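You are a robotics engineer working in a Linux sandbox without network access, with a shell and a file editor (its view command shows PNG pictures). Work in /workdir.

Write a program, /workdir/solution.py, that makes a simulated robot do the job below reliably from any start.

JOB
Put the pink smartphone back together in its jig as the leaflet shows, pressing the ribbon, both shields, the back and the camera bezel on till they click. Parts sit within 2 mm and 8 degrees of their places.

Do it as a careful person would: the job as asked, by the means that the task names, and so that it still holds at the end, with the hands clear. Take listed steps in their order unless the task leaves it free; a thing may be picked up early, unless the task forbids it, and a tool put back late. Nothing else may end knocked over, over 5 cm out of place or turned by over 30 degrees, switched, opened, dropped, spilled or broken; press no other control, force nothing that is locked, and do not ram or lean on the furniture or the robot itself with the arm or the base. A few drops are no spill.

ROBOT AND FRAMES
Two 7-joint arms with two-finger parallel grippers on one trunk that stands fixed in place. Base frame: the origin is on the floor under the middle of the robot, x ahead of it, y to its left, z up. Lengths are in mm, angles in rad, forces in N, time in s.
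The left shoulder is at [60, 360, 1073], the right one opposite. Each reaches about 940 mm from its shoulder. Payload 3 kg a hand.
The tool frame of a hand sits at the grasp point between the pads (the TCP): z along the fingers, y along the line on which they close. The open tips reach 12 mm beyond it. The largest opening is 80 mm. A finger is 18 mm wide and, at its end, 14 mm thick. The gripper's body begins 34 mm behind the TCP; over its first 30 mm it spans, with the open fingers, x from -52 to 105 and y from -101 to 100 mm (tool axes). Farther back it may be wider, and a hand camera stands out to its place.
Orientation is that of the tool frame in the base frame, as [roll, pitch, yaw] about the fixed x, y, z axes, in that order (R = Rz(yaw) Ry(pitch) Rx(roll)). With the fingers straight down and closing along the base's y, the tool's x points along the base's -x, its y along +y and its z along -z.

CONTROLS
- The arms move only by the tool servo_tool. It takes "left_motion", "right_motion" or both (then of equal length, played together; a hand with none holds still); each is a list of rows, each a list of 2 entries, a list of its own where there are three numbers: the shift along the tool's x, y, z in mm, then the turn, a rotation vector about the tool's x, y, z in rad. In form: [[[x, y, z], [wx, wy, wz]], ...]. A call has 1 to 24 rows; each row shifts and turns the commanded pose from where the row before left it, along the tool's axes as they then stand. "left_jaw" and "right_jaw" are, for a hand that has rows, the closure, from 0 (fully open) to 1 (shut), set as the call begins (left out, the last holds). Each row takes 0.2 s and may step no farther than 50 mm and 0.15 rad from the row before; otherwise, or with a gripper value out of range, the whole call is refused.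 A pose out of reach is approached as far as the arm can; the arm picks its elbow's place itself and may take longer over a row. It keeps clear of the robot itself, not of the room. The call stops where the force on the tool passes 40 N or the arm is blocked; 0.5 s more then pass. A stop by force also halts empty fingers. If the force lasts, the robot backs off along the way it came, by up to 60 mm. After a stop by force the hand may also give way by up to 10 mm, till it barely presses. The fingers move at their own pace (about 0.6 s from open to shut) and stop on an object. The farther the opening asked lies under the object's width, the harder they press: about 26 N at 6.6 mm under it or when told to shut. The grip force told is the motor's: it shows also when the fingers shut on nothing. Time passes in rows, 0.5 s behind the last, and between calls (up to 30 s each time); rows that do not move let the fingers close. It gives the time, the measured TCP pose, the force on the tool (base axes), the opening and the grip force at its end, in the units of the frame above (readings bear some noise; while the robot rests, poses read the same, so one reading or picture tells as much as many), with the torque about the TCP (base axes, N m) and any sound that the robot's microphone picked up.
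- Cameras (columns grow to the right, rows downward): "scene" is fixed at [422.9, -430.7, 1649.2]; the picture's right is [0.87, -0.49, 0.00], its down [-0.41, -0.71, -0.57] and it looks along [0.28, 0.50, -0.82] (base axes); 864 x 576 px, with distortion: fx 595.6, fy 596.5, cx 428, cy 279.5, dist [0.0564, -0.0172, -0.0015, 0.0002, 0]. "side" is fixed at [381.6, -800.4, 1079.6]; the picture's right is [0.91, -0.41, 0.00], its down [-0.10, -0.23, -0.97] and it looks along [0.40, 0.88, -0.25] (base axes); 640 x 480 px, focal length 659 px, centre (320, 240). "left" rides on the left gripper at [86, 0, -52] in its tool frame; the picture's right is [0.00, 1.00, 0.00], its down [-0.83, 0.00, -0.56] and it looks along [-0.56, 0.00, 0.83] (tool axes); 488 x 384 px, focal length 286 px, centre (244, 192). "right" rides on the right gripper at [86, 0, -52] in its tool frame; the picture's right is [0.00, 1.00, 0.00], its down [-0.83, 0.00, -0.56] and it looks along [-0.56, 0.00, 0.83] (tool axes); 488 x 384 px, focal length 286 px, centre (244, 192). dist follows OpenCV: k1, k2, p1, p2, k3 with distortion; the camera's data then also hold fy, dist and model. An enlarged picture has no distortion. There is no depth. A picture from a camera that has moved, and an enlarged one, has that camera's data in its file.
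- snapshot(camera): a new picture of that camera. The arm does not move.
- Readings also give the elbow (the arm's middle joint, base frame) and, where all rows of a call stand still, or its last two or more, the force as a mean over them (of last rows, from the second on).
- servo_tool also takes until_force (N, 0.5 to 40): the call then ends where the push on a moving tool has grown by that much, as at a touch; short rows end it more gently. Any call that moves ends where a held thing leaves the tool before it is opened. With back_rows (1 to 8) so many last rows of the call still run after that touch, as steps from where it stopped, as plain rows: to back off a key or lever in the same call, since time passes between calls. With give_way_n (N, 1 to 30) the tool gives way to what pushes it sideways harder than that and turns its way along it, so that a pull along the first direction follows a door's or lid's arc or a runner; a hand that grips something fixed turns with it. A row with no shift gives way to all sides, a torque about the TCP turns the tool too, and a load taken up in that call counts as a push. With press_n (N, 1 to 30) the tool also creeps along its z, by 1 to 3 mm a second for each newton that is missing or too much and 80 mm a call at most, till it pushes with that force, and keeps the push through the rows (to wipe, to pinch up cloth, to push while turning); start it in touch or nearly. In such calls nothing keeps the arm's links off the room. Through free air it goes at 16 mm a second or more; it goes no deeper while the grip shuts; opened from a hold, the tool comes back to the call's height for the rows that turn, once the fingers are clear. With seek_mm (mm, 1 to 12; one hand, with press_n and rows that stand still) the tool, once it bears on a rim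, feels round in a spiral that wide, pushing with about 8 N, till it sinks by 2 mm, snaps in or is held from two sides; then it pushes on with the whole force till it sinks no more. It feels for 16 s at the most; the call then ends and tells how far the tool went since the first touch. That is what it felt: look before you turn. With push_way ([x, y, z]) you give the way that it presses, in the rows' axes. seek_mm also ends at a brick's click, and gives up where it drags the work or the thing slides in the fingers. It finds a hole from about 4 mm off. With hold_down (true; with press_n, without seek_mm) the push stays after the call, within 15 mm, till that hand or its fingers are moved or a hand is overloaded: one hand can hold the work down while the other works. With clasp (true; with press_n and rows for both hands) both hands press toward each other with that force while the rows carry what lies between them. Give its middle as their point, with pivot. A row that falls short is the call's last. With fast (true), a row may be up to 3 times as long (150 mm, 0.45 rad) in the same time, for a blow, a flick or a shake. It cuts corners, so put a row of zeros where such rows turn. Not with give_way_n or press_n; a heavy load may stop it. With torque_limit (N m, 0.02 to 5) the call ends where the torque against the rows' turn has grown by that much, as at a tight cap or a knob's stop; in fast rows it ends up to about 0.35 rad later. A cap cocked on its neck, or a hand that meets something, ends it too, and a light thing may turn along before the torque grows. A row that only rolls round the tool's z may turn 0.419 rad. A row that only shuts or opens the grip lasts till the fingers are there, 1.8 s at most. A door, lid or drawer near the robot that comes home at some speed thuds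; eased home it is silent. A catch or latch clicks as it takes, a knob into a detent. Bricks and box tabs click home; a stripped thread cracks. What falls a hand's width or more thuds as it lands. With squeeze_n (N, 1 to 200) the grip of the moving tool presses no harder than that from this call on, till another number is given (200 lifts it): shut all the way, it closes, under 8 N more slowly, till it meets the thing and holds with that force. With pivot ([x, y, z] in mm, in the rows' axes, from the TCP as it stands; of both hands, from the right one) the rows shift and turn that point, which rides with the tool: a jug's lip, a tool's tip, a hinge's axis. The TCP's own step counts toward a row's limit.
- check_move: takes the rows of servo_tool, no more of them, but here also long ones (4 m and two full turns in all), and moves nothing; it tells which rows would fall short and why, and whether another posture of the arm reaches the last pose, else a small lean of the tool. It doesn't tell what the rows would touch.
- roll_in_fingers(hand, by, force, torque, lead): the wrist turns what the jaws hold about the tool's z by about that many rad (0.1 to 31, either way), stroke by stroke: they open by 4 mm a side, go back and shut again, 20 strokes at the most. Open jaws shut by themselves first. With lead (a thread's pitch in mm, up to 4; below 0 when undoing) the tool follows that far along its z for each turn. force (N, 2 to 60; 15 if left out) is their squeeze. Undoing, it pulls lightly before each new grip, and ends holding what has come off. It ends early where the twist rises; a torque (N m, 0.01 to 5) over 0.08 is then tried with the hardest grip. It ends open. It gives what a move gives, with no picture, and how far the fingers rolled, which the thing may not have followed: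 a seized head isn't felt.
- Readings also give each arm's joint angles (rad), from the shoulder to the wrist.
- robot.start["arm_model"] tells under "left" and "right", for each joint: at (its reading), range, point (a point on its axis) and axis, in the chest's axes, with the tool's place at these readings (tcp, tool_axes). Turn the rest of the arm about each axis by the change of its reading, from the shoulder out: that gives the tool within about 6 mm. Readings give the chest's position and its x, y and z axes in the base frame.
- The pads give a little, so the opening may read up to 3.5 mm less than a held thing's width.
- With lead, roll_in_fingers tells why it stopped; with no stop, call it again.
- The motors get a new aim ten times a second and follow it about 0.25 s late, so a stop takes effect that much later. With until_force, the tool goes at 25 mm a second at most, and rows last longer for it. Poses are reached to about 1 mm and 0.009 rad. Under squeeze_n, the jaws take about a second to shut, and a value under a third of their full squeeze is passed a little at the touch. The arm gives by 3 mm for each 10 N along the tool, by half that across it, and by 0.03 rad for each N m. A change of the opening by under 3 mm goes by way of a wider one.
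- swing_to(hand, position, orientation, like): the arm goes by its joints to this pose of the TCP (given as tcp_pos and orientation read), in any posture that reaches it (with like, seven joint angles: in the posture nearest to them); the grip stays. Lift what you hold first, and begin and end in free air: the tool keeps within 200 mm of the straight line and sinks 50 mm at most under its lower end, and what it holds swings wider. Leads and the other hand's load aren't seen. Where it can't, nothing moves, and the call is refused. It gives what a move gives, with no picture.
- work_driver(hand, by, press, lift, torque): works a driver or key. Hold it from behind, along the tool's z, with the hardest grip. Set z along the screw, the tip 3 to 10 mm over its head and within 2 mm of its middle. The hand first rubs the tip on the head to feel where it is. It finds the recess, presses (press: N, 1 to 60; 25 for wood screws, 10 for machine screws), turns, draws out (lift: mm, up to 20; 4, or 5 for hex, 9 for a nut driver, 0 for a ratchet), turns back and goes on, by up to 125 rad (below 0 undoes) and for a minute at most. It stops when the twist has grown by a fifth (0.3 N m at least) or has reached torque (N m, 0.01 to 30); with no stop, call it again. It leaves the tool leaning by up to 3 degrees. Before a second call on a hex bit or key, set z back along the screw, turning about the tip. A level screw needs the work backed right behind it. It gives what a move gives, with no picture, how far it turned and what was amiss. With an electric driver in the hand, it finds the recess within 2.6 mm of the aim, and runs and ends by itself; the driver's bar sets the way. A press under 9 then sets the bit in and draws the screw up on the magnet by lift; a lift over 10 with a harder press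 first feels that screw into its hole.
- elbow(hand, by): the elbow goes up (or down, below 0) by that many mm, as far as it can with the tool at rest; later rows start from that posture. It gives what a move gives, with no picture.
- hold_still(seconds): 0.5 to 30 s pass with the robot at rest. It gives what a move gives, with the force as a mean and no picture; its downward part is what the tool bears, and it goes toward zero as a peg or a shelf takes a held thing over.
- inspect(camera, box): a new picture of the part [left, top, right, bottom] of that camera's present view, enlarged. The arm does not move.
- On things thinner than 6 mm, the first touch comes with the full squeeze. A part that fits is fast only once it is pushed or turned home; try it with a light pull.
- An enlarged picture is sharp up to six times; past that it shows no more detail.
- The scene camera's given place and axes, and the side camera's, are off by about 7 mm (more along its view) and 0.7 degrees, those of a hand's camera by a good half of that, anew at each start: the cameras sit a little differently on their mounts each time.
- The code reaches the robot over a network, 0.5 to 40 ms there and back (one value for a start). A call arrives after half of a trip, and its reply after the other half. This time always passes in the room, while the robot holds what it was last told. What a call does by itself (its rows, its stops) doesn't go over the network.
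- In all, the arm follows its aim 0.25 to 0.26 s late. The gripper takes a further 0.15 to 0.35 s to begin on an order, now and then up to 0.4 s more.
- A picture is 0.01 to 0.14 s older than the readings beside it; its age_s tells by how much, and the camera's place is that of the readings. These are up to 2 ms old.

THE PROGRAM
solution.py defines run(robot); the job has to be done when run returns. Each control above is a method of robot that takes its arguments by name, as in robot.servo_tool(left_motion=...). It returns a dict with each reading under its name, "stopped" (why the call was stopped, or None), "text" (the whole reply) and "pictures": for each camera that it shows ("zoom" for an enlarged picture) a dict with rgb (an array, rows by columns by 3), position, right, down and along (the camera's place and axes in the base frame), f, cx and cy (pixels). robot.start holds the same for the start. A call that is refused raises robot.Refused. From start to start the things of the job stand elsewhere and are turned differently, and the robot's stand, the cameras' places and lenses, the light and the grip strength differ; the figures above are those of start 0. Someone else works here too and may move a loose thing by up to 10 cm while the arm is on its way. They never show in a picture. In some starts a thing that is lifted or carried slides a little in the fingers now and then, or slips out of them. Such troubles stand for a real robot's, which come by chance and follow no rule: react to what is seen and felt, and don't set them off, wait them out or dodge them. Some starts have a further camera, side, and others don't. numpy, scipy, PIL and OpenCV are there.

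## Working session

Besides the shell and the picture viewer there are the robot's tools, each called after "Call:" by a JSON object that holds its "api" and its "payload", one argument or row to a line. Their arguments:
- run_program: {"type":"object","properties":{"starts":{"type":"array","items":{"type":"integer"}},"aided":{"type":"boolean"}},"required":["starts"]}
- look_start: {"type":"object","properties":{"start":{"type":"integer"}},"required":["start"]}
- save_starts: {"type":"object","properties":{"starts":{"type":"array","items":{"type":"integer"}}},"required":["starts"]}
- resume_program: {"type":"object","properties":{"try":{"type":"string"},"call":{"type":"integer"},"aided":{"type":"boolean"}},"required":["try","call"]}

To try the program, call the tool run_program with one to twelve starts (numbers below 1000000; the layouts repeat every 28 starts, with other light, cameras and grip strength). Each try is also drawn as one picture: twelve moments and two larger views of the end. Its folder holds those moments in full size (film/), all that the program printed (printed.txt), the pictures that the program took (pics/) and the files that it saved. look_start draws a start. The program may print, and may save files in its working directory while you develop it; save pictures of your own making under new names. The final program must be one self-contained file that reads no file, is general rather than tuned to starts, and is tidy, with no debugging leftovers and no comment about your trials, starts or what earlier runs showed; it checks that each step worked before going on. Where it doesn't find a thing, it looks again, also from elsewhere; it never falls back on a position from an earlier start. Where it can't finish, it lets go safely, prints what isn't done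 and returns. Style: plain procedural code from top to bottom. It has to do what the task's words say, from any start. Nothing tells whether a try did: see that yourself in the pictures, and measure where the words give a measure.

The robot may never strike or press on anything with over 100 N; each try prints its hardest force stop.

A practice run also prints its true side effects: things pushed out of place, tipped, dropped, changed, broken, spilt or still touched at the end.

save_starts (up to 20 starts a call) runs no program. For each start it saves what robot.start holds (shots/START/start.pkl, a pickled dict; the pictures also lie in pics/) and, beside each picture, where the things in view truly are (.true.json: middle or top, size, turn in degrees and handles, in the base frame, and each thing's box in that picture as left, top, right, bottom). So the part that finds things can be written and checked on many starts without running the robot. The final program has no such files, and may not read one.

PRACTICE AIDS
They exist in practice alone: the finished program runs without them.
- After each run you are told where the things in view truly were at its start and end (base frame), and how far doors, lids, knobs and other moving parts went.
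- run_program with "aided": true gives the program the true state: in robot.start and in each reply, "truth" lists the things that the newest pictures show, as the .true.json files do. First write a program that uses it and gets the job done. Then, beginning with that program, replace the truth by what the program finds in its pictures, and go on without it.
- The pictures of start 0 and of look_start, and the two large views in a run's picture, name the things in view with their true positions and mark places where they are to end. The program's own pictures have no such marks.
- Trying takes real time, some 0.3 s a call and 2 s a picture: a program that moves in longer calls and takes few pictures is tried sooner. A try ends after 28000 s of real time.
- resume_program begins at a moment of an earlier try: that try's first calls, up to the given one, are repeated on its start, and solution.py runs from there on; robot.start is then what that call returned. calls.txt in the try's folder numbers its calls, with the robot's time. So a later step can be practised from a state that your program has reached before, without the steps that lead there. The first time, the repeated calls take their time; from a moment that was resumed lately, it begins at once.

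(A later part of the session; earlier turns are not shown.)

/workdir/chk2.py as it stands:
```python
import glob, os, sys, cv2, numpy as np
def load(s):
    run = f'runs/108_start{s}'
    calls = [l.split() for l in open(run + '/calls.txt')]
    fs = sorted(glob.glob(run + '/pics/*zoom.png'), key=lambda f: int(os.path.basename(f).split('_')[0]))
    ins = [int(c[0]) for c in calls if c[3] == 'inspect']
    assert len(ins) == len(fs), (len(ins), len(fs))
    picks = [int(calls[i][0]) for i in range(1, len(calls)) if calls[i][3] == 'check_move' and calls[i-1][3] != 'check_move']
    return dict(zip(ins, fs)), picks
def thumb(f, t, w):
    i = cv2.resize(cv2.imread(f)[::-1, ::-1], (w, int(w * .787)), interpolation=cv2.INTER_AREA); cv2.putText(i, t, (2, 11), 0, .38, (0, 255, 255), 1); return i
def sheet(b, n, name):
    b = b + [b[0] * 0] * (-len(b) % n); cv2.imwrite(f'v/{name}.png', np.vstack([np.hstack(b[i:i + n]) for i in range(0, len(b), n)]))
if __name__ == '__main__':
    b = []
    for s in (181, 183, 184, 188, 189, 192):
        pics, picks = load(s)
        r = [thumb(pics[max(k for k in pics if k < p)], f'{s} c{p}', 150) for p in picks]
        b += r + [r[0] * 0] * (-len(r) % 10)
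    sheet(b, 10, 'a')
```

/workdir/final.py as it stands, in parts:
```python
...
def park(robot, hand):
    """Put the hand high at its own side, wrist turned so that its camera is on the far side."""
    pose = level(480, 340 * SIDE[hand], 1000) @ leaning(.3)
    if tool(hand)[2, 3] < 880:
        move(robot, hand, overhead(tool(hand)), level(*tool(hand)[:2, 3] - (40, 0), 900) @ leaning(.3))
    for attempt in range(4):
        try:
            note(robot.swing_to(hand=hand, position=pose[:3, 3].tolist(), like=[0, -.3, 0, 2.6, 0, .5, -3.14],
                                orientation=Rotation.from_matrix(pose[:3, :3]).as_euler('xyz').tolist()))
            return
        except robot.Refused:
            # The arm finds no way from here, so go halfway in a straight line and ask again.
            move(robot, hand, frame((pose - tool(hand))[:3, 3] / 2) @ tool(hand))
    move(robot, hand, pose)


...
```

View /workdir/v/c.png

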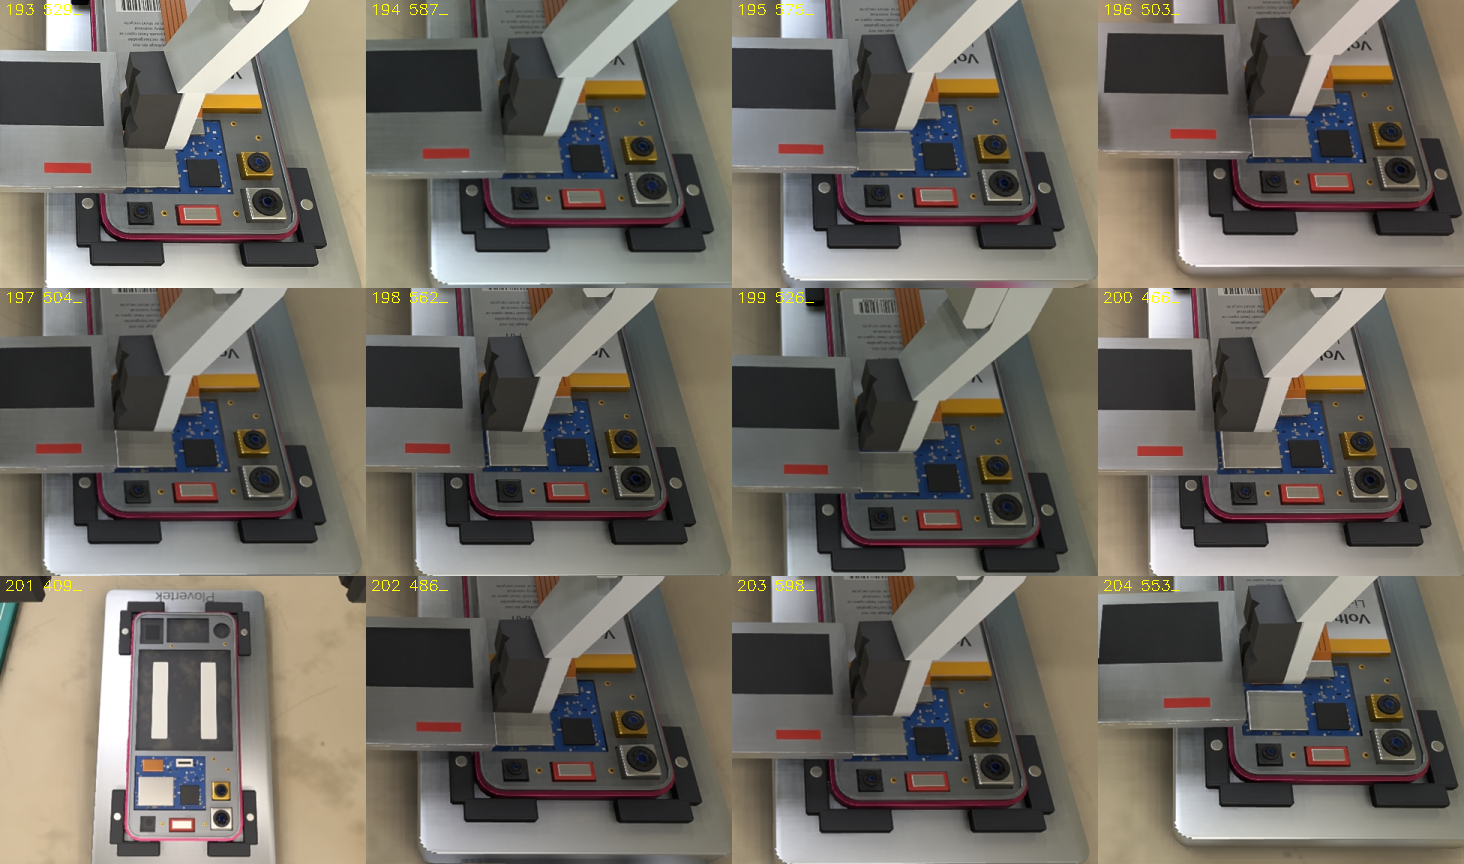

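View /workdir/v/b.png

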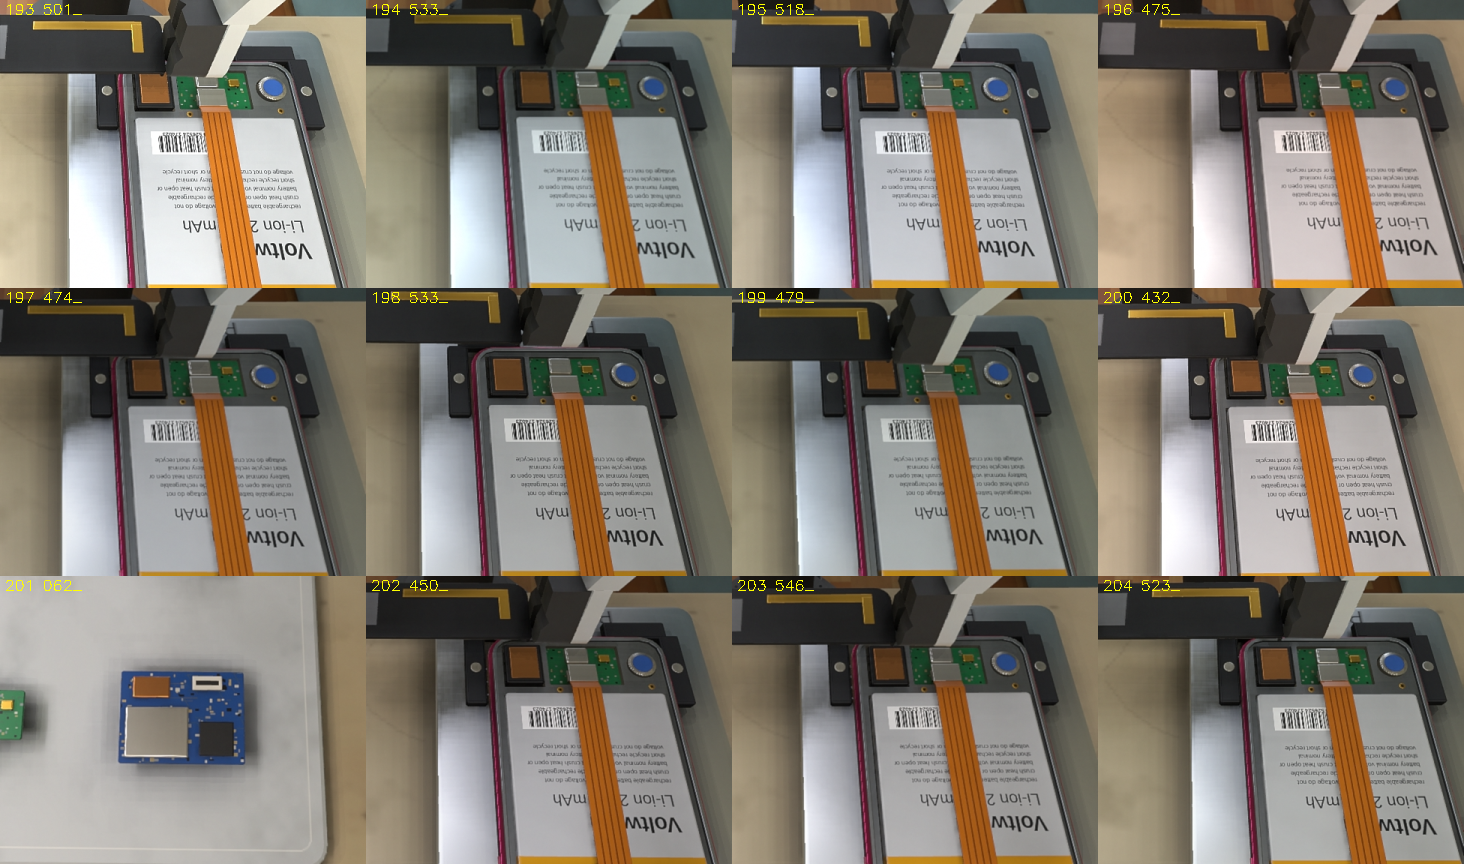

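View /workdir/v/a.png

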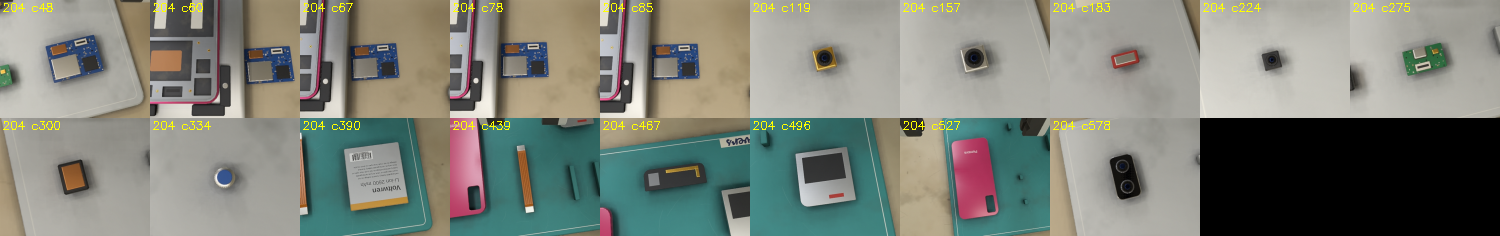

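```bash
cd /workdir && python3 - <<'EOF'
import re
from chk2 import *
names = 'logic gold silver ear black socket loud coin batt ribbon lower upper back bezel'.split()
ends = []
for s in range(193, 205):
    pics, picks = load(s)
    calls = [l.split() for l in open(f'runs/108_start{s}/calls.txt')]
    t = [float(c[1]) for c in calls]
    if s == 204: picks = picks[4:]
    out = []
    for nm, a, b in zip(names, picks, picks[1:] + [len(calls)]):
        p = ''.join('I' if calls[i][3] == 'inspect' else 'C' if calls[i][3] == 'check_move' else 'S' if calls[i][3] == 'swing_to' else '.' if t[i] - t[i-1] < 1.35 else 's' if t[i] - t[i-1] < 3.2 else 'L' for i in range(a, b - 1))
        tail = re.split(r'I[sL]{3}I[sL]I', p, maxsplit=1)
        tail = re.sub(r'\.+', '.', tail[-1]) if len(tail) > 1 else '?' + re.sub(r'\.+', '.', p)[-25:]
        if len(tail) > (2 if names.index(nm) < 9 else 8): out.append(f'{nm}:{tail}')
    print(s, *out)
    ends.append(thumb(pics[max(pics)], str(s), 245))
sheet(ends, 6, 'a')
EOF
cmp solution.py runs/108_start204/solution.py && cmp solution.py final.py && echo same; grep -n -i -E "open\(|pickle|truth|print\(|start [0-9]|trial" solution.py
```

```text
193 gold:LILI socket:LIsI coin:sSLILI back:LsssssSLI bezel:LsssssLssSLILsLsssLIsS
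194 coin:sSLILI back:LsssssSLI bezel:LssssSLILsLs.sLIsS
195 loud:Ls.LssIsILI coin:sSLILI batt:Ls.sLssIsILI back:LsssssSLI bezel:LssssILsLs.sLIsS
196 gold:LIsI loud:LssLssIsILI coin:sSLILI bezel:LssssILsLs.sLIsS
197 ear:LssLssIsILI coin:sSLILI batt:Ls.sLssIsILI back:LsssssSLI bezel:LssssSLILsLs.sLIsS
198 gold:LIsI coin:sSsILI bezel:LssssILsLs.sLIsS
199 gold:LILI coin:sSsILI back:LsssssSLI bezel:LssssILsLsssLIsS
200 gold:LIsI coin:sSsILI back:LsssssSLI bezel:LssssILsLs.sLIsS
201 silver:L.sLssIsILI black:?IIIILIsIsIsIsIsILsLs.sLIS
202 gold:LIsI coin:sSLILI back:LsssssSLI bezel:LsLssSLILsLs.sLIsS
203 gold:LIsI coin:sSLILI back:LsssssSLI bezel:LsLssILsLs.sLIS
204 gold:LIsI coin:sSLILI batt:Ls.sLssIsILI back:LsssssSLI bezel:LssssSLILsLs.sLIS
same
1060:def lies_open(name):
1069:        loose = next((name for name in now['fitted'][:-1] if lies_open(name) and not seat(robot, now['hand'], name)), None)
1108:    print('Not done: ' + '; '.join(troubles) if troubles else 'The phone is together.')
```

View /workdir/v/a.png

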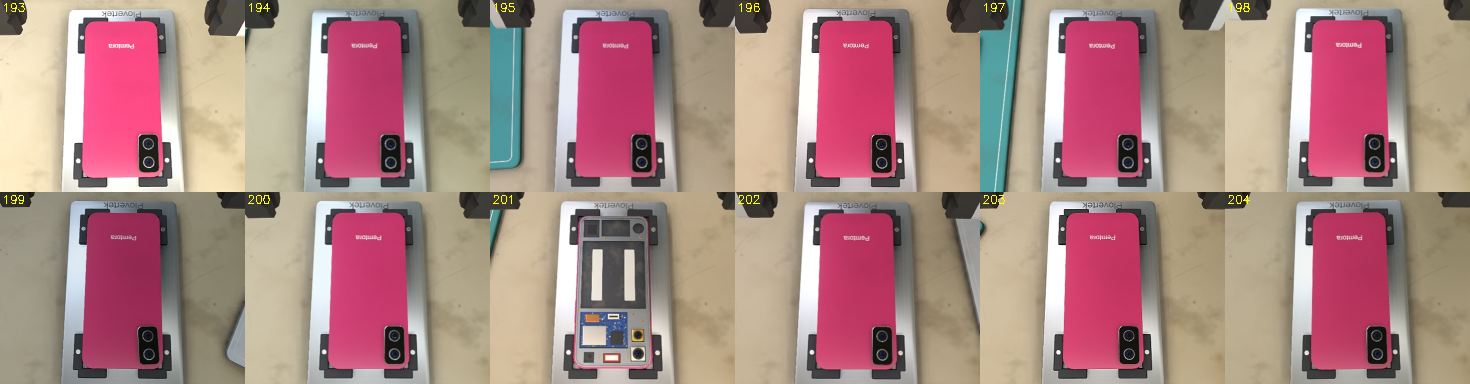

